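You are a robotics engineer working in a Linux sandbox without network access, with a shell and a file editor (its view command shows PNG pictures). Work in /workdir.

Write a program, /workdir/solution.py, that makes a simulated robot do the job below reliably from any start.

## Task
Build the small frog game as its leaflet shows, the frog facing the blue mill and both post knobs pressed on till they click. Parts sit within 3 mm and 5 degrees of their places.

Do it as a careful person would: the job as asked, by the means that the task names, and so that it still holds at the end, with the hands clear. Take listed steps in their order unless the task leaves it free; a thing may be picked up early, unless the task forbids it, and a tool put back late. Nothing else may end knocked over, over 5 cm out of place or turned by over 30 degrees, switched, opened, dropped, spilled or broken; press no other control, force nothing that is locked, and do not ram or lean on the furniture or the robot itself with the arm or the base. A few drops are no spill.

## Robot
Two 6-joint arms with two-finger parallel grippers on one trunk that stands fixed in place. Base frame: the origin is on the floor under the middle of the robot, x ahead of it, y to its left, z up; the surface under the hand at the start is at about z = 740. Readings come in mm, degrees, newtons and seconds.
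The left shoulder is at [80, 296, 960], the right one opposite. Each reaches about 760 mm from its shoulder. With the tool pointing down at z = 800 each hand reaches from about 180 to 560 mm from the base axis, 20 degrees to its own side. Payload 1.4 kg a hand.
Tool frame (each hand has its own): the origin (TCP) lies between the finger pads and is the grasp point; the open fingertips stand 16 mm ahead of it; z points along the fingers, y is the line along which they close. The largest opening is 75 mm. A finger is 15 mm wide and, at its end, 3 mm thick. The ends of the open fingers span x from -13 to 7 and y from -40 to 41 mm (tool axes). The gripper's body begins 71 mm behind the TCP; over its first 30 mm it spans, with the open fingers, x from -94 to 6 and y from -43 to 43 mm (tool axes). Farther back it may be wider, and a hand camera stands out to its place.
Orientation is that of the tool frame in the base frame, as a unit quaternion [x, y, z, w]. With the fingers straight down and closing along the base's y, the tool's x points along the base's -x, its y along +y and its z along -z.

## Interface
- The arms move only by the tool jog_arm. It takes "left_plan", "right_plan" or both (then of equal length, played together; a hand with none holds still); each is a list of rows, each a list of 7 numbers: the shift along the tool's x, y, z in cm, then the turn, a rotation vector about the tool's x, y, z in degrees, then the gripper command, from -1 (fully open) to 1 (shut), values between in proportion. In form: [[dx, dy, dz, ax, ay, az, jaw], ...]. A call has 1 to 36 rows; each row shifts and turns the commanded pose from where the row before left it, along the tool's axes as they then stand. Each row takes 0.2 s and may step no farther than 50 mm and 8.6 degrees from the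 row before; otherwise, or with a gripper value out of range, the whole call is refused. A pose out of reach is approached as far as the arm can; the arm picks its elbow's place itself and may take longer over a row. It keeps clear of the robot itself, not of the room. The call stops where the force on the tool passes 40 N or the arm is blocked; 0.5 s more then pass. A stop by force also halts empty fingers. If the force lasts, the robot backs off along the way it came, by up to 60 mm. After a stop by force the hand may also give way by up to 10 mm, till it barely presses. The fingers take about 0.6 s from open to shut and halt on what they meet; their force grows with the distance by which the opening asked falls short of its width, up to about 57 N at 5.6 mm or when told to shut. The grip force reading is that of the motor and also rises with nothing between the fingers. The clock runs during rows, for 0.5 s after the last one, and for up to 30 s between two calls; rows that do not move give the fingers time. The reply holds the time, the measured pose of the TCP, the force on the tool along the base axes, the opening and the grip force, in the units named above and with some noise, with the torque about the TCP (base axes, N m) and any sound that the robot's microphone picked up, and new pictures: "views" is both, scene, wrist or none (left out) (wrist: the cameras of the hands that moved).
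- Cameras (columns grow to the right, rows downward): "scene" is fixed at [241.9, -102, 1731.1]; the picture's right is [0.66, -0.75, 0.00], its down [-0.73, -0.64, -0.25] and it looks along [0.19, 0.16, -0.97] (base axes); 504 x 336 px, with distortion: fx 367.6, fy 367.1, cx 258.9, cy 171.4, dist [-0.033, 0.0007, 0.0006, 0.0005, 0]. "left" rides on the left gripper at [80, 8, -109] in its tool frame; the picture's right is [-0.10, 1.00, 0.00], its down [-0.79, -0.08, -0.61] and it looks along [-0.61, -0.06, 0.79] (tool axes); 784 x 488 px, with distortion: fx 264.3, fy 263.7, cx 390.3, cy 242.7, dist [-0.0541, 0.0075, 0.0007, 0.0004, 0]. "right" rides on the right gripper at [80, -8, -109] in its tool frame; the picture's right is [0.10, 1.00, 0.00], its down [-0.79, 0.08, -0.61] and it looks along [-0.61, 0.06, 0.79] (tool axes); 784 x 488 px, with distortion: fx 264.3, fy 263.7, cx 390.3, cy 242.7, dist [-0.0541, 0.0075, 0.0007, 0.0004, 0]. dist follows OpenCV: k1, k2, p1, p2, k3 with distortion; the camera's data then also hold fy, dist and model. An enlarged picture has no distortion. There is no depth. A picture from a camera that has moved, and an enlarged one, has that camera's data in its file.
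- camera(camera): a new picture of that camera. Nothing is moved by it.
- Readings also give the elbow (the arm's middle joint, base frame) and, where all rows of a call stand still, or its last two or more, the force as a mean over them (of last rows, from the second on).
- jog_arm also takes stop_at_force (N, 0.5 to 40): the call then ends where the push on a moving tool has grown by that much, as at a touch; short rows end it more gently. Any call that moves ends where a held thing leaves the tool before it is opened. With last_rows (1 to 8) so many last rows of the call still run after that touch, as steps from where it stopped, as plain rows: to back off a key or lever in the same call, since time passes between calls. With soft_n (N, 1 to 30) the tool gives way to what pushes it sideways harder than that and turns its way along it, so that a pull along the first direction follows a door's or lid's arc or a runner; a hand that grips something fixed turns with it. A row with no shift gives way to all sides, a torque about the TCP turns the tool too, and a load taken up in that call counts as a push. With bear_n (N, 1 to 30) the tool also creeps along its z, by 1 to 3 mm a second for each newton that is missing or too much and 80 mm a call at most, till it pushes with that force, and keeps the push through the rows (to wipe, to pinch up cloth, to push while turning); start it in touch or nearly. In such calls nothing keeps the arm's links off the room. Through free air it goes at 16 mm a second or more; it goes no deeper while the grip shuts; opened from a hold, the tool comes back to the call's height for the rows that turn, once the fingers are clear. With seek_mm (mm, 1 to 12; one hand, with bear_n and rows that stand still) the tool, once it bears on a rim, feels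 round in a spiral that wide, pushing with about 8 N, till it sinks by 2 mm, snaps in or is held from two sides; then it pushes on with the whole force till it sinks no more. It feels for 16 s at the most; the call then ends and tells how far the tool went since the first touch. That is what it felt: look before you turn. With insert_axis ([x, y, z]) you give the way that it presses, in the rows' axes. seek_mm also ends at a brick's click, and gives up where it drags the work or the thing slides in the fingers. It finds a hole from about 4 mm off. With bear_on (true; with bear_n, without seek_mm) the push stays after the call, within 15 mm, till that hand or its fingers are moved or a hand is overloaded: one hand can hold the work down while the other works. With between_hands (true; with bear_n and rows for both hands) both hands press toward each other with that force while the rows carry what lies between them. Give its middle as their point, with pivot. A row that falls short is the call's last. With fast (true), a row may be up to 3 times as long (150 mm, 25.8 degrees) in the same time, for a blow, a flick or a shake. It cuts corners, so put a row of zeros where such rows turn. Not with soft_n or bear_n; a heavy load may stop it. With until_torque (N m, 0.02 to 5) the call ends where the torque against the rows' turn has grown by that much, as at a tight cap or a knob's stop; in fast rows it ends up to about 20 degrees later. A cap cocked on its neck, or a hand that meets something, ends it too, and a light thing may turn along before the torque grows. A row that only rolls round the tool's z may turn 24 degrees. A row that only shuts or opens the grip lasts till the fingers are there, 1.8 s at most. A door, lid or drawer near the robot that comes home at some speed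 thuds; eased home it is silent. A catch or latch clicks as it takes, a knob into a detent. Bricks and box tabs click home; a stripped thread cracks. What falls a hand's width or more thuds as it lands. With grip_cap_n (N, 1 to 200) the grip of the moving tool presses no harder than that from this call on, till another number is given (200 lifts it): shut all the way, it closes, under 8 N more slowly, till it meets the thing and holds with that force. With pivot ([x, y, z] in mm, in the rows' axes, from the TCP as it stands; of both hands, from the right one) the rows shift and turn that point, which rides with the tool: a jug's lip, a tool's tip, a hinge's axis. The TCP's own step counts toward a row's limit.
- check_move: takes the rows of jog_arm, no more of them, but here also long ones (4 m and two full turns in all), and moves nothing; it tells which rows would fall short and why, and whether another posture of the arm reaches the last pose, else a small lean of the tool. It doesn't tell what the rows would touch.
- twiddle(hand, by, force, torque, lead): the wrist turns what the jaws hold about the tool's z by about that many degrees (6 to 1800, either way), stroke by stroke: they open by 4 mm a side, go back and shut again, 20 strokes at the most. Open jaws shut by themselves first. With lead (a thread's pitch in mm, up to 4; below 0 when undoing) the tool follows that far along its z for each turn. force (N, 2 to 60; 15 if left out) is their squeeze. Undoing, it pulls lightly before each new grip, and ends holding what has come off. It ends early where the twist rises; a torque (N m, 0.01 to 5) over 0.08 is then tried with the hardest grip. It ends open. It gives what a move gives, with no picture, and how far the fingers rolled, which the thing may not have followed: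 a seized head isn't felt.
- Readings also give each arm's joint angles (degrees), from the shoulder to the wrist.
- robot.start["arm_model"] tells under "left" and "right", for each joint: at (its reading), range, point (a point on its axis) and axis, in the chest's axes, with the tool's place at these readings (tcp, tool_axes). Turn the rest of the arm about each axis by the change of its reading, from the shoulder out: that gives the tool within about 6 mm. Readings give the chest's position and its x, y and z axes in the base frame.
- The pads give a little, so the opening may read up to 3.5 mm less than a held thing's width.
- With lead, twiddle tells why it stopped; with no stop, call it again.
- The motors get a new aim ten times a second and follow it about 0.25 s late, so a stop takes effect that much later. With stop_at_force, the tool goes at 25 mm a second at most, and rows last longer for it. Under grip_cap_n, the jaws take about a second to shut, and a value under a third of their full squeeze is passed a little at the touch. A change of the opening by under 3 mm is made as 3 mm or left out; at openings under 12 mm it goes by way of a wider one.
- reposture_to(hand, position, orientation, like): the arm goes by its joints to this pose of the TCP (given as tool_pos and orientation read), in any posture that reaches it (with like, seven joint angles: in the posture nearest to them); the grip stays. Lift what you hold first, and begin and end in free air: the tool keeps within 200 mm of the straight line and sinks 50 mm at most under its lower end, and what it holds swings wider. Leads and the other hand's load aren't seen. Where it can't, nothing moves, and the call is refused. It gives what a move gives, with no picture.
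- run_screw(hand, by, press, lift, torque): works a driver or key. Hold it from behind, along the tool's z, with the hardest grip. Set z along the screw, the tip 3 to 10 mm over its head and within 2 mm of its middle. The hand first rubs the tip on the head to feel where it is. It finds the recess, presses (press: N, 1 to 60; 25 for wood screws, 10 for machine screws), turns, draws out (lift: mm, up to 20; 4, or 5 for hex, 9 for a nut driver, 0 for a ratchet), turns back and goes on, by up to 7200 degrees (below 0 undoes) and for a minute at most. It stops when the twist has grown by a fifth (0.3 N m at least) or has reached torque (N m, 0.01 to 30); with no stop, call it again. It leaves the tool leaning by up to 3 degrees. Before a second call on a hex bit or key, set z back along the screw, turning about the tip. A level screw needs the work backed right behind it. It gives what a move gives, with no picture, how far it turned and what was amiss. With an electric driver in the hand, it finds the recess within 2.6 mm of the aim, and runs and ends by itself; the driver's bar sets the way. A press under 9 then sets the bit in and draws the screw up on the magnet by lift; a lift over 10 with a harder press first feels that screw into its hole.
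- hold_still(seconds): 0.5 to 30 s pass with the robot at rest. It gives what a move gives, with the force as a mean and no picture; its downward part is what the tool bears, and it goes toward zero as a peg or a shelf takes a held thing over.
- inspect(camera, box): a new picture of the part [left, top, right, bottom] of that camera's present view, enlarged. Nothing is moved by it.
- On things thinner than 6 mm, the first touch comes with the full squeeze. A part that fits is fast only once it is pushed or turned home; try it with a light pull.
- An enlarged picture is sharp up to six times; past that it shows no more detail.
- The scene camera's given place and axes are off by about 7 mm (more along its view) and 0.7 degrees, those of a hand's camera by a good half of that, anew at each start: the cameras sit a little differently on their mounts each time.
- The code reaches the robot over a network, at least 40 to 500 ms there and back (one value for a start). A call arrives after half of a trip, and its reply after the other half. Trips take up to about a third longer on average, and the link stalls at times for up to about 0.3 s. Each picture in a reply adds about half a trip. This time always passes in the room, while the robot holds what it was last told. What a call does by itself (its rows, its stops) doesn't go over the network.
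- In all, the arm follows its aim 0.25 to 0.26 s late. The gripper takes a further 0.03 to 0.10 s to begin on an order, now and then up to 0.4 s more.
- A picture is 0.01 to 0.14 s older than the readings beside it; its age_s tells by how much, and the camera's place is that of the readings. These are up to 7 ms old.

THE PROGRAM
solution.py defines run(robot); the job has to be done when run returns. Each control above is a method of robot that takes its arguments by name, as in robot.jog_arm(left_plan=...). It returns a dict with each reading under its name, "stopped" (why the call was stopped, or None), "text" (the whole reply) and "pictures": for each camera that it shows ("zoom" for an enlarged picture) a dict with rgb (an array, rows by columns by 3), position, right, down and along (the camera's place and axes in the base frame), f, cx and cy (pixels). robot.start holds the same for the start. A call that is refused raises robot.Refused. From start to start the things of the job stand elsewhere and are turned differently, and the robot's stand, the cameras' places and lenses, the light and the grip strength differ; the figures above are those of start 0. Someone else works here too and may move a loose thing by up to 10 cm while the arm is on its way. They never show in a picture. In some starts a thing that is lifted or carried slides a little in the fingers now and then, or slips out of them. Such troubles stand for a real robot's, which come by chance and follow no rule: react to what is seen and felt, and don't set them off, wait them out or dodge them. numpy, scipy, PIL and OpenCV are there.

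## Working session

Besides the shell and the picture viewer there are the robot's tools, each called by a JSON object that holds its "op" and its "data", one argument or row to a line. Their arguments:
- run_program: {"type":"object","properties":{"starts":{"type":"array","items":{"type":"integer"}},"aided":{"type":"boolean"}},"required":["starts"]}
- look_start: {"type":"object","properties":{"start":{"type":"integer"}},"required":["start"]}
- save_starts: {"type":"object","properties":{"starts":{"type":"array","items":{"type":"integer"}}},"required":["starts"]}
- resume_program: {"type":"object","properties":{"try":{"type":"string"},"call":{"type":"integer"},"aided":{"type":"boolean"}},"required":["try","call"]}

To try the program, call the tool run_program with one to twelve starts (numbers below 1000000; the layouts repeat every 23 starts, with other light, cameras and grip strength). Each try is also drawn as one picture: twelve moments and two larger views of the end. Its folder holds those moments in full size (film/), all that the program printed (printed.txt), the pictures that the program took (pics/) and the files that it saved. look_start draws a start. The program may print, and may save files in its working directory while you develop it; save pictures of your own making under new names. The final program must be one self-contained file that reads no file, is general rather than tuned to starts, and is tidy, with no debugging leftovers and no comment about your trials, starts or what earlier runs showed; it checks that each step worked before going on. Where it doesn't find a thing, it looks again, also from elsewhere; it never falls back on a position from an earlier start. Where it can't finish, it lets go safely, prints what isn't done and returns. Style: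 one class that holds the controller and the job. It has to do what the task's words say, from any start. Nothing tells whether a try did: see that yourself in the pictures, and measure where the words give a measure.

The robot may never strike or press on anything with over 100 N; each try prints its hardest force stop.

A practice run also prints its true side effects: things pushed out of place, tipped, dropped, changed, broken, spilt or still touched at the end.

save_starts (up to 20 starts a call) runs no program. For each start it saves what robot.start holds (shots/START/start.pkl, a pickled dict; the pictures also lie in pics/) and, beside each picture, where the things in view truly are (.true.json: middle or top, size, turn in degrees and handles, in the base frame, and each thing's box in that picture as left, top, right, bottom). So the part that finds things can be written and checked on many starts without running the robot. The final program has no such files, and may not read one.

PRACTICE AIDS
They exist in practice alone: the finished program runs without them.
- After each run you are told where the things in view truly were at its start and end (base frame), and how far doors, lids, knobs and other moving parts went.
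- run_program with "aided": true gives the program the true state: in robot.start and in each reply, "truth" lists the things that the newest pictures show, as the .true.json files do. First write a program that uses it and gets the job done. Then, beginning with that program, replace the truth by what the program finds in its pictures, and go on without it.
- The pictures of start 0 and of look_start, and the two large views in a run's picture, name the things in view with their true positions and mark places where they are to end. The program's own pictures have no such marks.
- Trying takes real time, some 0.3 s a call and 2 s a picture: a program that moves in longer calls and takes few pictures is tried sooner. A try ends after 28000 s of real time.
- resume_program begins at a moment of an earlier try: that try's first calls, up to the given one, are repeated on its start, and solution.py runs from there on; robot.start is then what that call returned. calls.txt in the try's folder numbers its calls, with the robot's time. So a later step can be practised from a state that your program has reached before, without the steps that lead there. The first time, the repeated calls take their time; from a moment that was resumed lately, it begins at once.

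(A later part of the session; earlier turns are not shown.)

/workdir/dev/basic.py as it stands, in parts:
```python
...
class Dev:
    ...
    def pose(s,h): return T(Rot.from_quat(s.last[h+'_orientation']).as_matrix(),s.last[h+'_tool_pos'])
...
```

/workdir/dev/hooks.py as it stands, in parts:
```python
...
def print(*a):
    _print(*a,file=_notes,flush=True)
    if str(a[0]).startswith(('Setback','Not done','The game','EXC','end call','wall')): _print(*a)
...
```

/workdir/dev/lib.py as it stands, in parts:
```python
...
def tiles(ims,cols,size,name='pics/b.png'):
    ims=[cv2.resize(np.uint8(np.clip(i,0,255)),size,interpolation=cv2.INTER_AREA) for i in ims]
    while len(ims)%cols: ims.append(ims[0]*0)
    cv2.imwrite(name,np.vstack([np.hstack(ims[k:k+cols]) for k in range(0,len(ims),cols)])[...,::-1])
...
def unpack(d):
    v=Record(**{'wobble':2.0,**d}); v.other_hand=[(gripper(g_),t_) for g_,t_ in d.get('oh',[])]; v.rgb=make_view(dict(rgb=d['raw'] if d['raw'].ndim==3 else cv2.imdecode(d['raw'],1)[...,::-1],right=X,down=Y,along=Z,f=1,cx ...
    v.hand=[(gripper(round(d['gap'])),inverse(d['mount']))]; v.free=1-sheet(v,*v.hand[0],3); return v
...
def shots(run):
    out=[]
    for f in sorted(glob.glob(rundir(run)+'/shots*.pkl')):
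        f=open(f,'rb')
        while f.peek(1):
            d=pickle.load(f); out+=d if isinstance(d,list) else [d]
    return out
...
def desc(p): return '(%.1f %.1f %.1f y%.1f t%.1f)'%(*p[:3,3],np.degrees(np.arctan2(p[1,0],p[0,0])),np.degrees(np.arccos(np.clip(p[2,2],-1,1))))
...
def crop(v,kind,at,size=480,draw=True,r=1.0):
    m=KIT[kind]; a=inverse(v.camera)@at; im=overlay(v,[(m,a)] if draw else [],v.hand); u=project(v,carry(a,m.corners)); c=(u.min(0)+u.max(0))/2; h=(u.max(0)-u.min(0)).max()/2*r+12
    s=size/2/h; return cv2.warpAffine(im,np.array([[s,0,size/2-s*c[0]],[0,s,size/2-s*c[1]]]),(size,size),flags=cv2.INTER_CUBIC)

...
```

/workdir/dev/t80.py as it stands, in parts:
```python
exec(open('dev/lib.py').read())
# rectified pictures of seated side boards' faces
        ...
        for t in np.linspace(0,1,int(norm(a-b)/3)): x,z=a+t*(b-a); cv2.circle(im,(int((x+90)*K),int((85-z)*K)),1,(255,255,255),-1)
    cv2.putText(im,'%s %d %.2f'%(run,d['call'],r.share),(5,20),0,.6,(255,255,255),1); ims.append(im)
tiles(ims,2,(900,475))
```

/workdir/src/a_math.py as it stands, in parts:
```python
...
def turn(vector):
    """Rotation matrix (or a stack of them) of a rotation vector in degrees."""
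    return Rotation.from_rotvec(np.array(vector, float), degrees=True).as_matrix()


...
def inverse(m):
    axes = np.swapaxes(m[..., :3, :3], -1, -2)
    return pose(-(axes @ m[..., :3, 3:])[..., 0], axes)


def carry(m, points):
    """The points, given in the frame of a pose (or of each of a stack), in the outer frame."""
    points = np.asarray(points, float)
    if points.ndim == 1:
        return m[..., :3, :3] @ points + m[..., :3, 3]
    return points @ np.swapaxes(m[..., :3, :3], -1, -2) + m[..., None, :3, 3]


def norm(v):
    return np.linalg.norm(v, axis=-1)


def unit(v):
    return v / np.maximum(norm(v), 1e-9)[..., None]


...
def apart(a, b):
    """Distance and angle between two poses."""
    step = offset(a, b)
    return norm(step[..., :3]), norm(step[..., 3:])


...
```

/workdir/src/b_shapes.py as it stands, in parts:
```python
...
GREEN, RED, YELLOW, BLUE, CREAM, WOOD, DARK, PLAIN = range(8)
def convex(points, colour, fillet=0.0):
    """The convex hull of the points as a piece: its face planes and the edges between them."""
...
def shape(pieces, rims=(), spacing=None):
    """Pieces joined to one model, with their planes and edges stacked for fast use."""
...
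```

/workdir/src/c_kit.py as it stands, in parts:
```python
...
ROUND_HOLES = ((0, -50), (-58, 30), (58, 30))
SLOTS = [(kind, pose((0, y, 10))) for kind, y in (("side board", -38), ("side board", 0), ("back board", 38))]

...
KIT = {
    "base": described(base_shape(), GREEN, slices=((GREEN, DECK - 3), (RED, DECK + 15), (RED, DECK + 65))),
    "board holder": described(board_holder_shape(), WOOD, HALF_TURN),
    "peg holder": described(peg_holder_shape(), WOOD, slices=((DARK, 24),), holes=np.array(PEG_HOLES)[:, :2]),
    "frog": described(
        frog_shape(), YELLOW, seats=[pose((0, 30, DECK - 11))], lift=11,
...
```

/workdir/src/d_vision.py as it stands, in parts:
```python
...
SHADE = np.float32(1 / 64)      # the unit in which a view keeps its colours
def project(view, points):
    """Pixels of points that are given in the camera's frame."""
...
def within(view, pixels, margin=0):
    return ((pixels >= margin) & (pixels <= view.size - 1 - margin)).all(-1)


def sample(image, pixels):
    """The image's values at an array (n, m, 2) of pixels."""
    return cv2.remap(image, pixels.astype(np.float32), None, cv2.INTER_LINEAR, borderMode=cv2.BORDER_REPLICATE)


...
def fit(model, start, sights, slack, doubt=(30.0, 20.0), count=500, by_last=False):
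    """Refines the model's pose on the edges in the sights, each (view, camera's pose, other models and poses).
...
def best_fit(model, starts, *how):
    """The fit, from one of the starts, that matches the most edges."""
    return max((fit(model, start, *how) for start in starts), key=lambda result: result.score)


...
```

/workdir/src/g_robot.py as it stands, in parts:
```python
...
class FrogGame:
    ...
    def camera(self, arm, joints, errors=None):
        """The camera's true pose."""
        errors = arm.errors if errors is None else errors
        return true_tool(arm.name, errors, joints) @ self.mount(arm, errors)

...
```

View /workdir/pics/b.png

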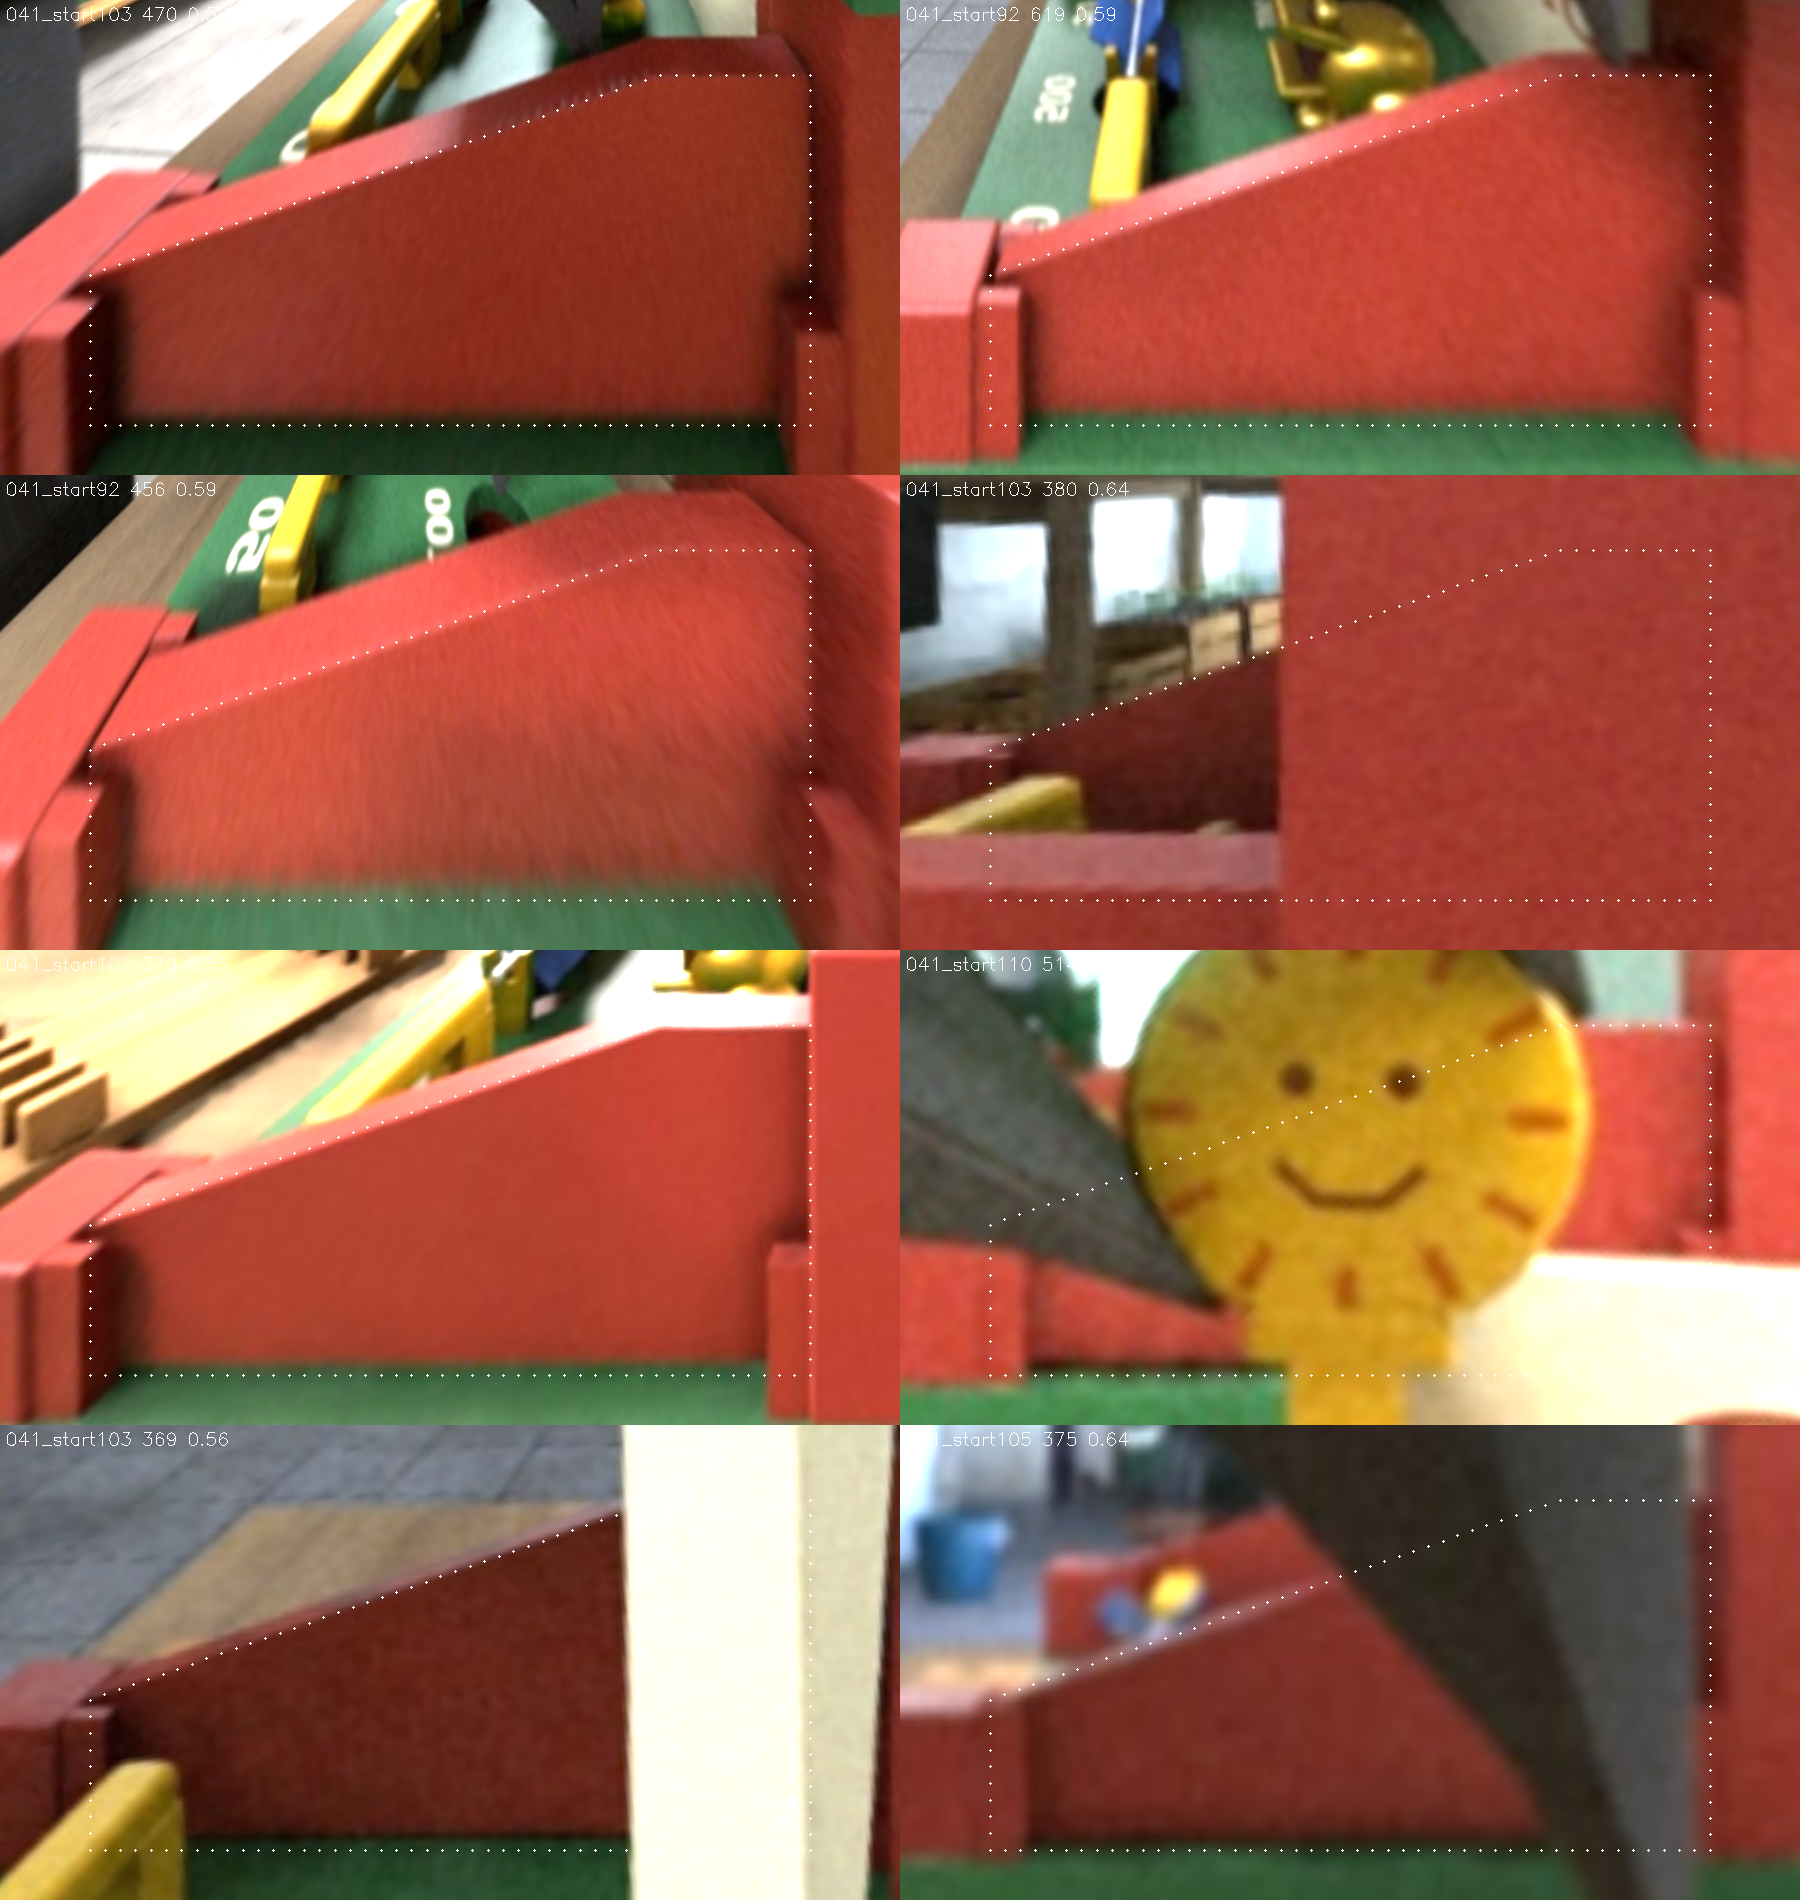

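```bash
cd /workdir && export OMP_NUM_THREADS=1 && sed -n '/^def convex/,/^def shape/p' src/b_shapes.py | head -70 && cat > dev/t81.py <<'E'
exec(open('dev/lib.py').read())
# rectified pictures of back boards' faces, seated or held
ims=[]; m=KIT['back board']; C=[]
for run in sys.argv[1:]:
    for d in [d for d in shots(run) if d['dist'] is not None][-60:]:
        base=[p for k,p in d['things'] if k=='base'][0]
        for k,p in d['things']:
            if k=='back board' and (min(apart(base@s,p)[0] for s in m.seats)<0.1 or p[2,3]>800):
                eye=(inverse(p)@d['camera'])[:3,3]; way=unit(eye-(0,0,40)); v=Record(**d); q=carry(inverse(d['camera'])@p,m.corners)
                if within(v,project(v,q),10).all() and (project(v,q)[:,1]<260).all() and q[:,2].min()>30: C.append((abs(way[1])/norm(eye-(0,0,40)),run,d,p,base))
C.sort(key=lambda c:-c[0])
for _,run,d,p,base in C[:12:2]:
    v=unpack(d); r=fit(KIT['base'],base,[(v,v.camera,[(mm,v.camera@a) for mm,a in v.hand]+[(KIT[k],q) for k,q in d['things'] if k!='base'])],6,(20,3),1500); p=r.pose@inverse(base)@p
    s=np.sign((inverse(p)@v.camera)[1,3]); K=4
    xs,zs=np.meshgrid(np.arange(-100,100,1/K),np.arange(100,-10,-1/K)); P=np.stack([xs,0*xs+4*s,zs],-1)
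    im=np.uint8(np.clip(sample(v.rgb,project(v,carry(inverse(v.camera)@p,P.reshape(-1,3))).reshape(*xs.shape,2))*SHADE*1.2,0,255)).copy()
    pts=np.array([(-87,0),(87,0),(87,89),(-87,89)])
    for a,b in zip(pts,np.roll(pts,1,0)):
        for t in np.linspace(0,1,int(norm(a-b)/3)): x,z=a+t*(b-a); cv2.circle(im,(int((x+100)*K),int((100-z)*K)),1,(0,255,255),-1)
    cv2.putText(im,'%s %d %.2f'%(run,d['call'],r.share),(5,20),0,.6,(255,255,255),1); ims.append(im)
tiles(ims,2,(800,440))
E
python3 dev/t81.py 041_start102 041_start103 041_start105 041_start92 041_start110
```

```text
def convex(points, colour, fillet=0.0):
    """The convex hull of the points as a piece: its face planes and the edges between them."""
    points = np.array(points, float)
    hull = ConvexHull(points)
    _, first, face = np.unique(hull.equations.round(4) + 0.0, axis=0, return_index=True, return_inverse=True)
    face, planes = face.ravel(), hull.equations[first]
    edges = np.array([(*sorted(np.delete(hull.simplices[i], k)), face[i], face[j])
                      for i, beside in enumerate(hull.neighbors) for k, j in enumerate(beside) if face[i] < face[j]])
    return Record(points=points, planes=planes, colour=colour, fillet=fillet, oval=None, ends=points[edges[:, :2]],
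                  sides=planes[edges[:, 2:], :3], triangles=points[hull.simplices])


def block(xs, ys, zs, colour, fillet=0.0, frame=np.eye(4)):
    return convex(carry(frame, list(itertools.product(xs, ys, zs))), colour, fillet)


def prism(outline, axis, ends, colour, fillet=0.0):
    """A convex outline drawn out along one axis."""
    return convex([np.insert(np.array(p, float), axis, end) for p in outline for end in ends], colour, fillet)


def ring(radius, count):
    angles = np.arange(count) * 2 * np.pi / count
    return radius * np.c_[np.cos(angles), np.sin(angles)]


def lathe(profile, axis, middle, colour, count=20):
    """A turned piece; the profile lists (radius, height along the axis)."""
    return convex([np.insert(p + middle, axis, height) for radius, height in profile for p in ring(radius, count)], colour)


def oval(middle, radii, colour):
    """An ellipsoid: a coarse hull stands for its body, while its outline is worked out exactly."""
    ball = [(*p, np.sin(a)) for a in np.radians([-60, -30, 0, 30, 60]) for p in ring(np.cos(a), 10)] + [Z, -Z]
    piece = convex(np.array(ball) * radii + middle, colour)
    piece.oval, piece.ends, piece.sides = (np.array(middle, float), np.array(radii, float)), piece.ends[:0], piece.sides[:0]
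    return piece


def loft(sections, colour):
    """Pieces between rectangular sections (z, xs, ys), without the edges at which they join."""
    pieces = [convex([(x, y, z) for z, xs, ys in pair for x in xs for y in ys], colour) for pair in zip(sections, sections[1:])]
    for piece in pieces:
        free = (np.abs(piece.sides[:, :, 2]).max(1) < 0.999) | (piece.ends[:, :, 2] == sections[0][0]).all(1)
        piece.ends, piece.sides = piece.ends[free], piece.sides[free]
    return pieces


def rim(outline, height, colour):
    """The rim of a hole in a top face; the outline runs anticlockwise."""
    a = np.c_[outline, np.full(len(outline), height)]
    b = np.roll(a, -1, 0)
    return Record(ends=np.stack([a, b], 1), sides=np.stack([a * 0 + Z, unit(np.cross(Z, b - a))], 1), colour=colour, fillet=0.0)


def square(x, y, side):
    return np.array([(-1, -1), (1, -1), (1, 1), (-1, 1)]) * side / 2 + (x, y)


def shape(pieces, rims=(), spacing=None):
```

View /workdir/pics/b.png

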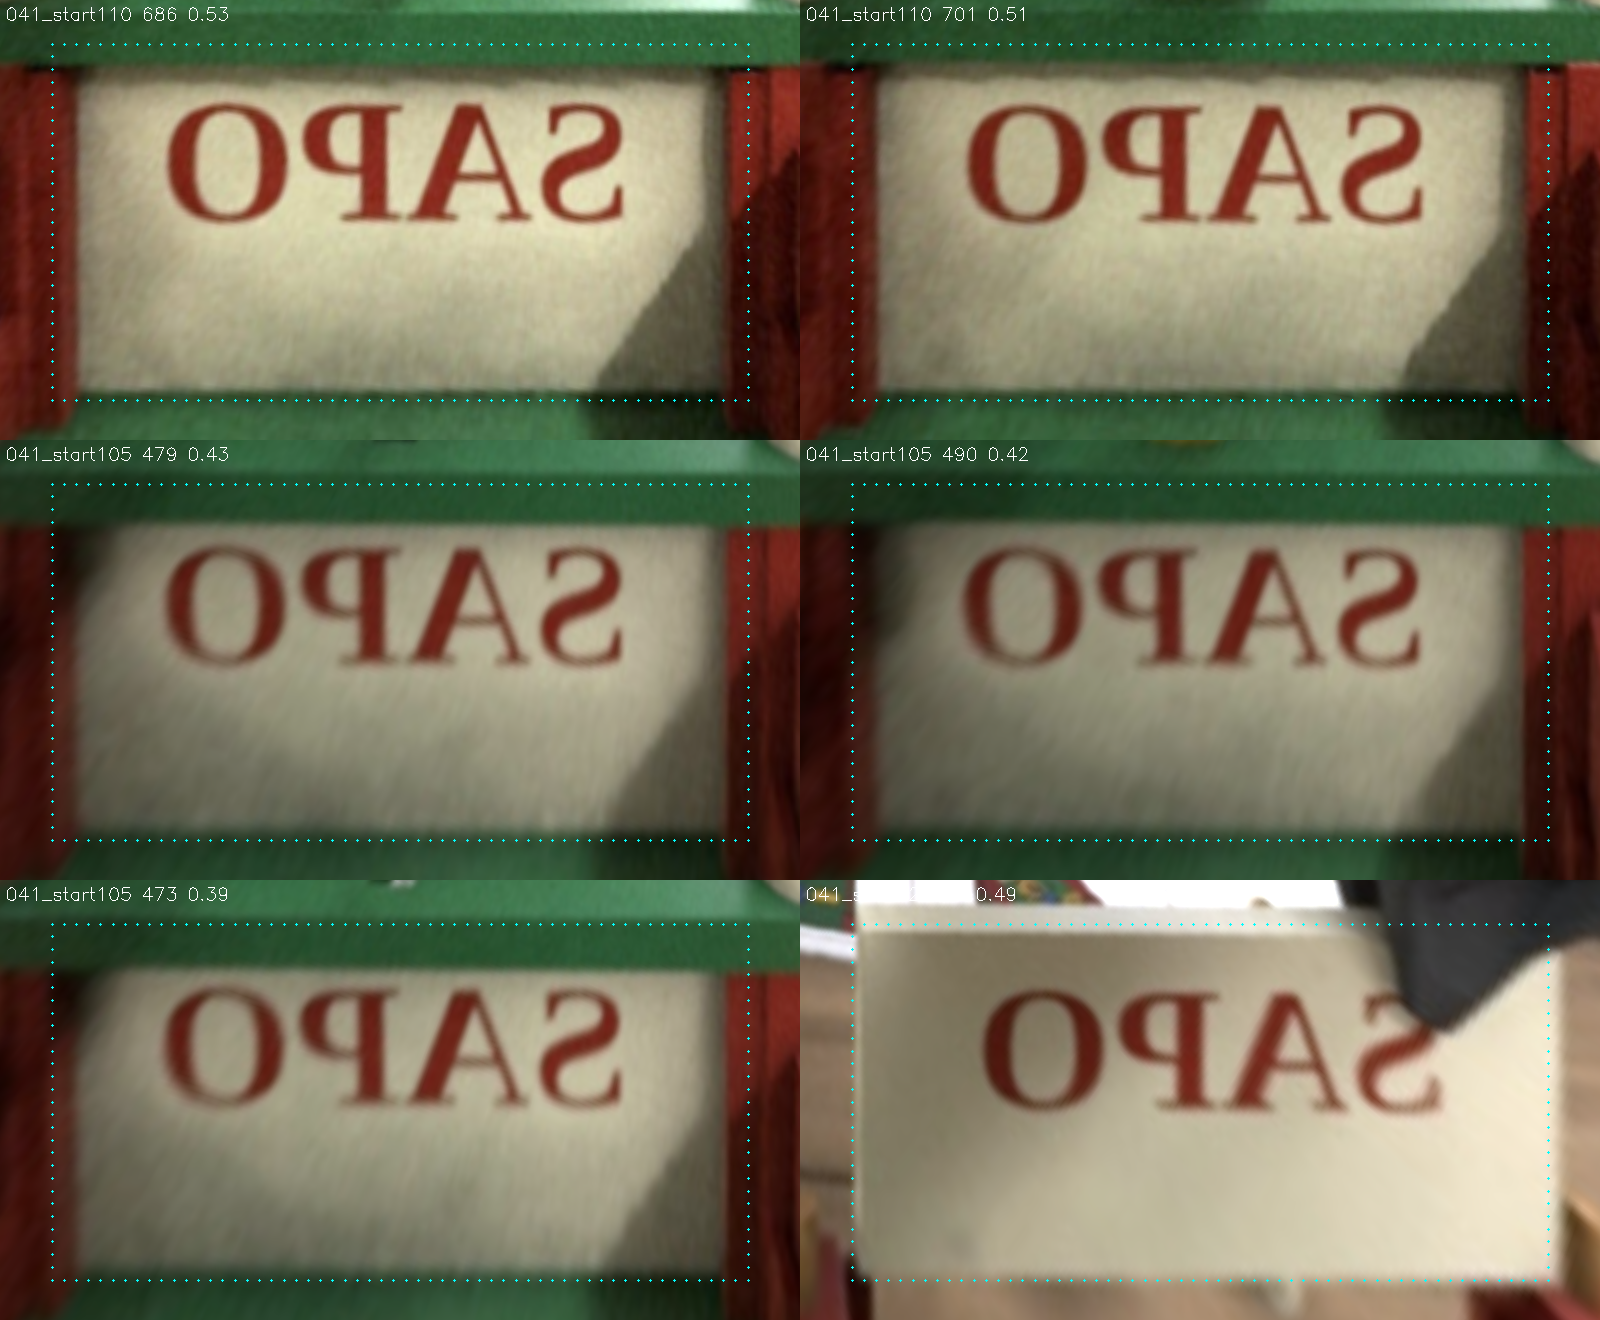

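```bash
cd /workdir && export OMP_NUM_THREADS=1 && grep -H "PICK .*board.* to None" runs/03[5-9]*/notes.txt runs/04*/notes.txt | sed 's/notes.txt:== call//; s/runs\///; s/t=[0-9]* cpu=[0-9]* PICK//' | cut -c1-150; grep -H "PICK .*board" runs/041_start95/notes.txt | cut -c1-200;  cat > dev/t82.py <<'E'
exec(open('dev/lib.py').read())
run='041_start95'; C=[]
for d in [d for d in shots(run) if d['dist'] is not None and d['call']>335]:
    for k,p in d['things']:
        if k=='side board' and abs(p[2,1])>0.9:
            v=Record(**d); q=carry(inverse(d['camera'])@p,KIT[k].corners)
            if within(v,project(v,q),10).all() and (project(v,q)[:,1]<280).all() and q[:,2].min()>30: C.append((norm(q.mean(0)),d,p))
C.sort(key=lambda c:c[0]); print(len(C))
tiles([crop(unpack(d),'side board',p,800,False)*1.4 for _,d,p in C[:2]],2,(800,800))
E
python3 dev/t82.py
```

```text
runs/041_start95/notes.txt:== call 249 t=549 cpu=191 PICK side board left w8 d4 sq1 c6.4 tilt 1 from (420 231 750 y16 t1) to (328 68 740 y-90 t0)
runs/041_start95/notes.txt:== call 272 t=596 cpu=201 PICK side board right w8 d4 sq1 c0.5 tilt 8 from (331 39 740 y-94 t0) to 1
runs/041_start95/notes.txt:== call 303 t=660 cpu=215 PICK side board left w8 d4 sq1 c6.6 tilt 1 from (430 194 750 y16 t1) to (540 224 740 y-117 t0)
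0Traceback (most recent call last):
  File "/workdir/dev/t82.py", line 9, in <module>
    tiles([crop(unpack(d),'side board',p,800,False)*1.4 for _,d,p in C[:2]],2,(800,800))
    ~~~~~^^^^^^^^^^^^^^^^^^^^^^^^^^^^^^^^^^^^^^^^^^^^^^^^^^^^^^^^^^^^^^^^^^^^^^^^^^^^^^^
  File "<string>", line 16, in tiles
    return _nx.concatenate(arrs, 0, dtype=dtype, casting=casting)
           ~~~~~~~~~~~~~~~^^^^^^^^^^^^^^^^^^^^^^^^^^^^^^^^^^^^^^^
ValueError: need at least one array to concatenate
```

View /workdir/pics/b.png

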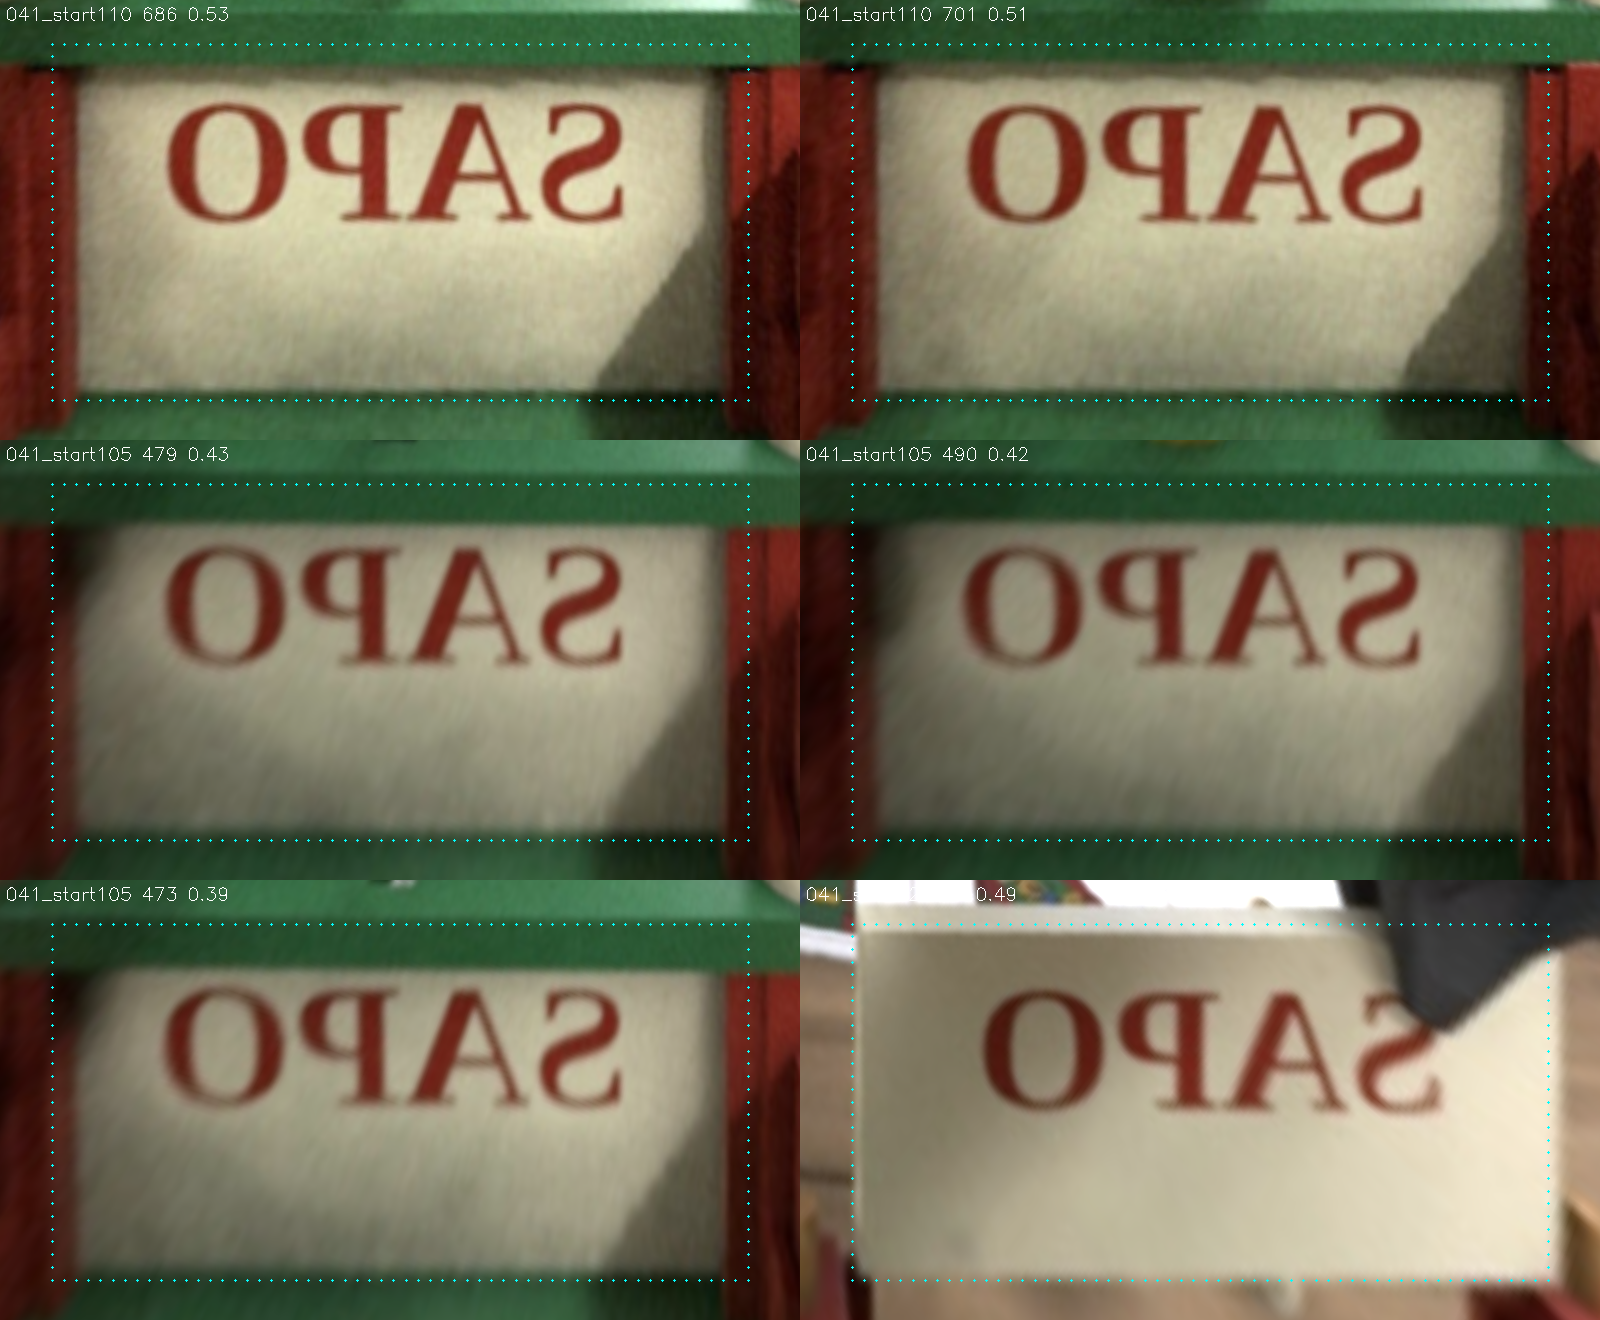

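```bash
cd /workdir && export OMP_NUM_THREADS=1 && grep -H "PICK .*board.* to (" runs/03[0-9]*/notes.txt runs/04*/notes.txt | sed 's/notes.txt:== call//; s/runs\///; s/t=[0-9]* cpu=[0-9]* PICK//' | cut -c1-150; cat > dev/t82.py <<'E'
exec(open('dev/lib.py').read())
run='041_start95'; C=[]; p=pose((560,215,740),turn(-117*Z)); k='side board'
for d in [d for d in shots(run) if d['call']>326]:
    v=Record(**d); q=carry(inverse(d['camera'])@p,KIT[k].corners)
    if within(v,project(v,q),10).all() and (project(v,q)[:,1]<300).all() and q[:,2].min()>30: C.append((norm(q.mean(0))/v.focal[0],d,p))
C.sort(key=lambda c:c[0]); print(len(C))
tiles([crop(unpack(d),'side board',p,600,False,1.2)*1.4 for _,d,p in C[:6]],3,(600,600))
E
python3 dev/t82.py
```

```text
037_start10/ 250  side board left w8 d9 sq1 c7.1 tilt 16 from (488 76 750 y-16 t0) to (292 104 740 y-97 t0)
037_start10/ 312  back board left w8 d4 sq1 c6.1 tilt 16 from (499 113 750 y163 t0) to (428 -24 740 y179 t0)
037_start18/ 643  side board left w8 d12 sq1 c11.9 tilt 14 from (540 221 740 y16 t4) to (412 76 740 y80 t0)
037_start21/ 332  side board left w8 d4 sq1 c6.4 tilt 0 from (391 196 750 y-14 t0) to (320 120 740 y-18 t0)
037_start4/ 285  back board left w8 d4 sq1 c9.0 tilt 0 from (445 236 751 y-4 t0) to (312 172 740 y-73 t0)
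038_start21/ 291  side board left w8 d4 sq1 c6.5 tilt 0 from (380 205 749 y-13 t0) to (240 124 740 y68 t0)
038_start3/ 216  side board left w8 d4 sq1 c6.2 tilt 0 from (417 230 750 y17 t0) to (336 56 740 y-95 t0)
038_start3/ 268  side board right w8 d4 sq1 c7.3 tilt 40 from (428 194 750 y17 t0) to (328 60 740 y87 t0)
039_start54/ 435  side board left w8 d4 sq1 c6.8 tilt 8 from (503 173 750 y7 t0) to (308 180 740 y81 t0)
039_start62/ 320  side board left w8 d9 sq1 c7.3 tilt 8 from (464 90 749 y-6 t0) to (320 124 740 y-69 t0)
040_start81/ 386  side board right w8 d4 sq1 c9.5 tilt 71 from (550 74 853 y-1 t119) to (284 -288 740 y93 t0)
040_start81/ 486  side board left w8 d12 sq1 c7.4 tilt 25 from (510 65 750 y5 t2) to (324 116 740 y-35 t0)
041_start102/ 250  side board left w8 d9 sq1 c7.9 tilt 16 from (474 78 750 y-15 t1) to (328 128 740 y-63 t0)
041_start102/ 307  back board left w8 d4 sq1 c5.9 tilt 32 from (483 113 751 y165 t0) to (264 -224 740 y91 t0)
041_start113/ 596  back board left w8 d4 sq1 c11.6 tilt 24 from (394 242 750 y166 t0) to (476 116 740 y180 t0)
041_start95/ 249  side board left w8 d4 sq1 c6.4 tilt 1 from (420 231 750 y16 t1) to (328 68 740 y-90 t0)
041_start95/ 303  side board left w8 d4 sq1 c6.6 tilt 1 from (430 194 750 y16 t1) to (540 224 740 y-117 t0)
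32
```

View /workdir/pics/b.png

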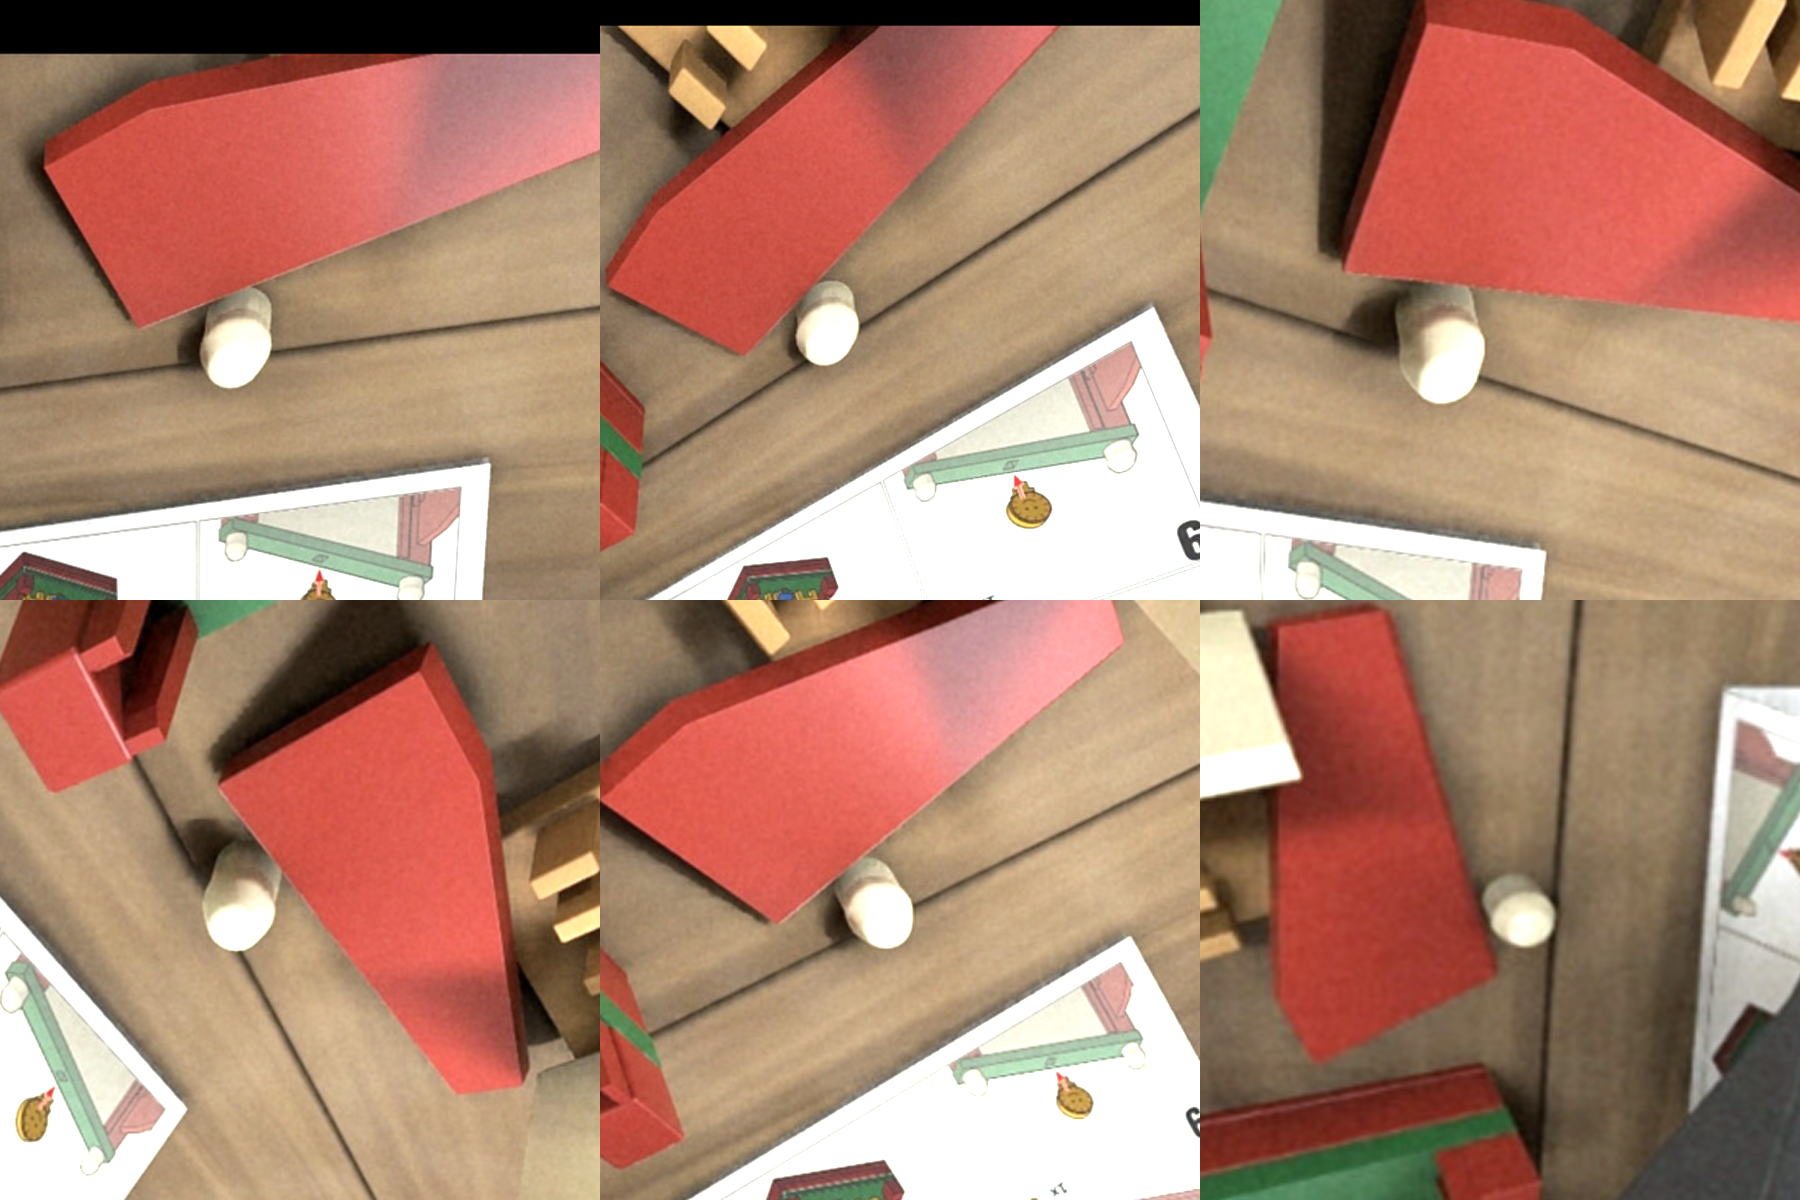

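```bash
cd /workdir && export OMP_NUM_THREADS=1 && cat >> dev/t82.py <<'E'
def board(b,i):
    return shape([convex([(x,y,z) for x,z in [(72,70),(42,70),(-72,30),(-72,b),(72,b)] for y in (-4,4)]+[(x,y,0) for x in (-72,72) for y in (i-4,4-i)],RED,0.2)],spacing=5)
V=[unpack(d) for _,d,_ in C[:5]]; ss=[(v,v.camera,[(mm,v.camera@a) for mm,a in v.hand]) for v in V]
P=[p for _,d,_ in C[:8] for k,p in d['things'] if k=='side board' and p[2,2]<0.9]
m=board(0.01,0.01); r=best_fit(m,P,ss,10,(20,10),800); print(desc(r.pose),r.share)
for b in (0.01,1,2,2.5,3,4):
    m=board(b,min(b,3)); R=[fit(m,r.pose,[s],3,(20,10),1500) for s in ss]; print(b,[round(x.share,2) for x in R], round(fit(m,r.pose,ss,3,(20,10),1500).share,3))
print([ (inverse(r.pose)@v.camera)[:3,3] for v in V])
ims=[]
for v in V[2:4]:
    u=project(v,carry(inverse(v.camera)@r.pose,(72,0,0))); s=12; ims.append(cv2.warpAffine(v.rgb*SHADE*1.6,np.array([[s,0,300-s*u[0]],[0,s,300-s*u[1]]]),(600,600),flags=cv2.INTER_CUBIC))
tiles(ims,2,(600,600))
E
python3 dev/t82.py
```

```text
32Traceback (most recent call last):
  File "/workdir/dev/t82.py", line 12, in <module>
    m=board(0.01,0.01); r=best_fit(m,P,ss,10,(20,10),800); print(desc(r.pose),r.share)
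                          ~~~~~~~~^^^^^^^^^^^^^^^^^^^^^^^
  File "src/d_vision.py", line 181, in best_fit
    return max((fit(model, start, *how) for start in starts), key=lambda result: result.score)
ValueError: max() iterable argument is empty
```

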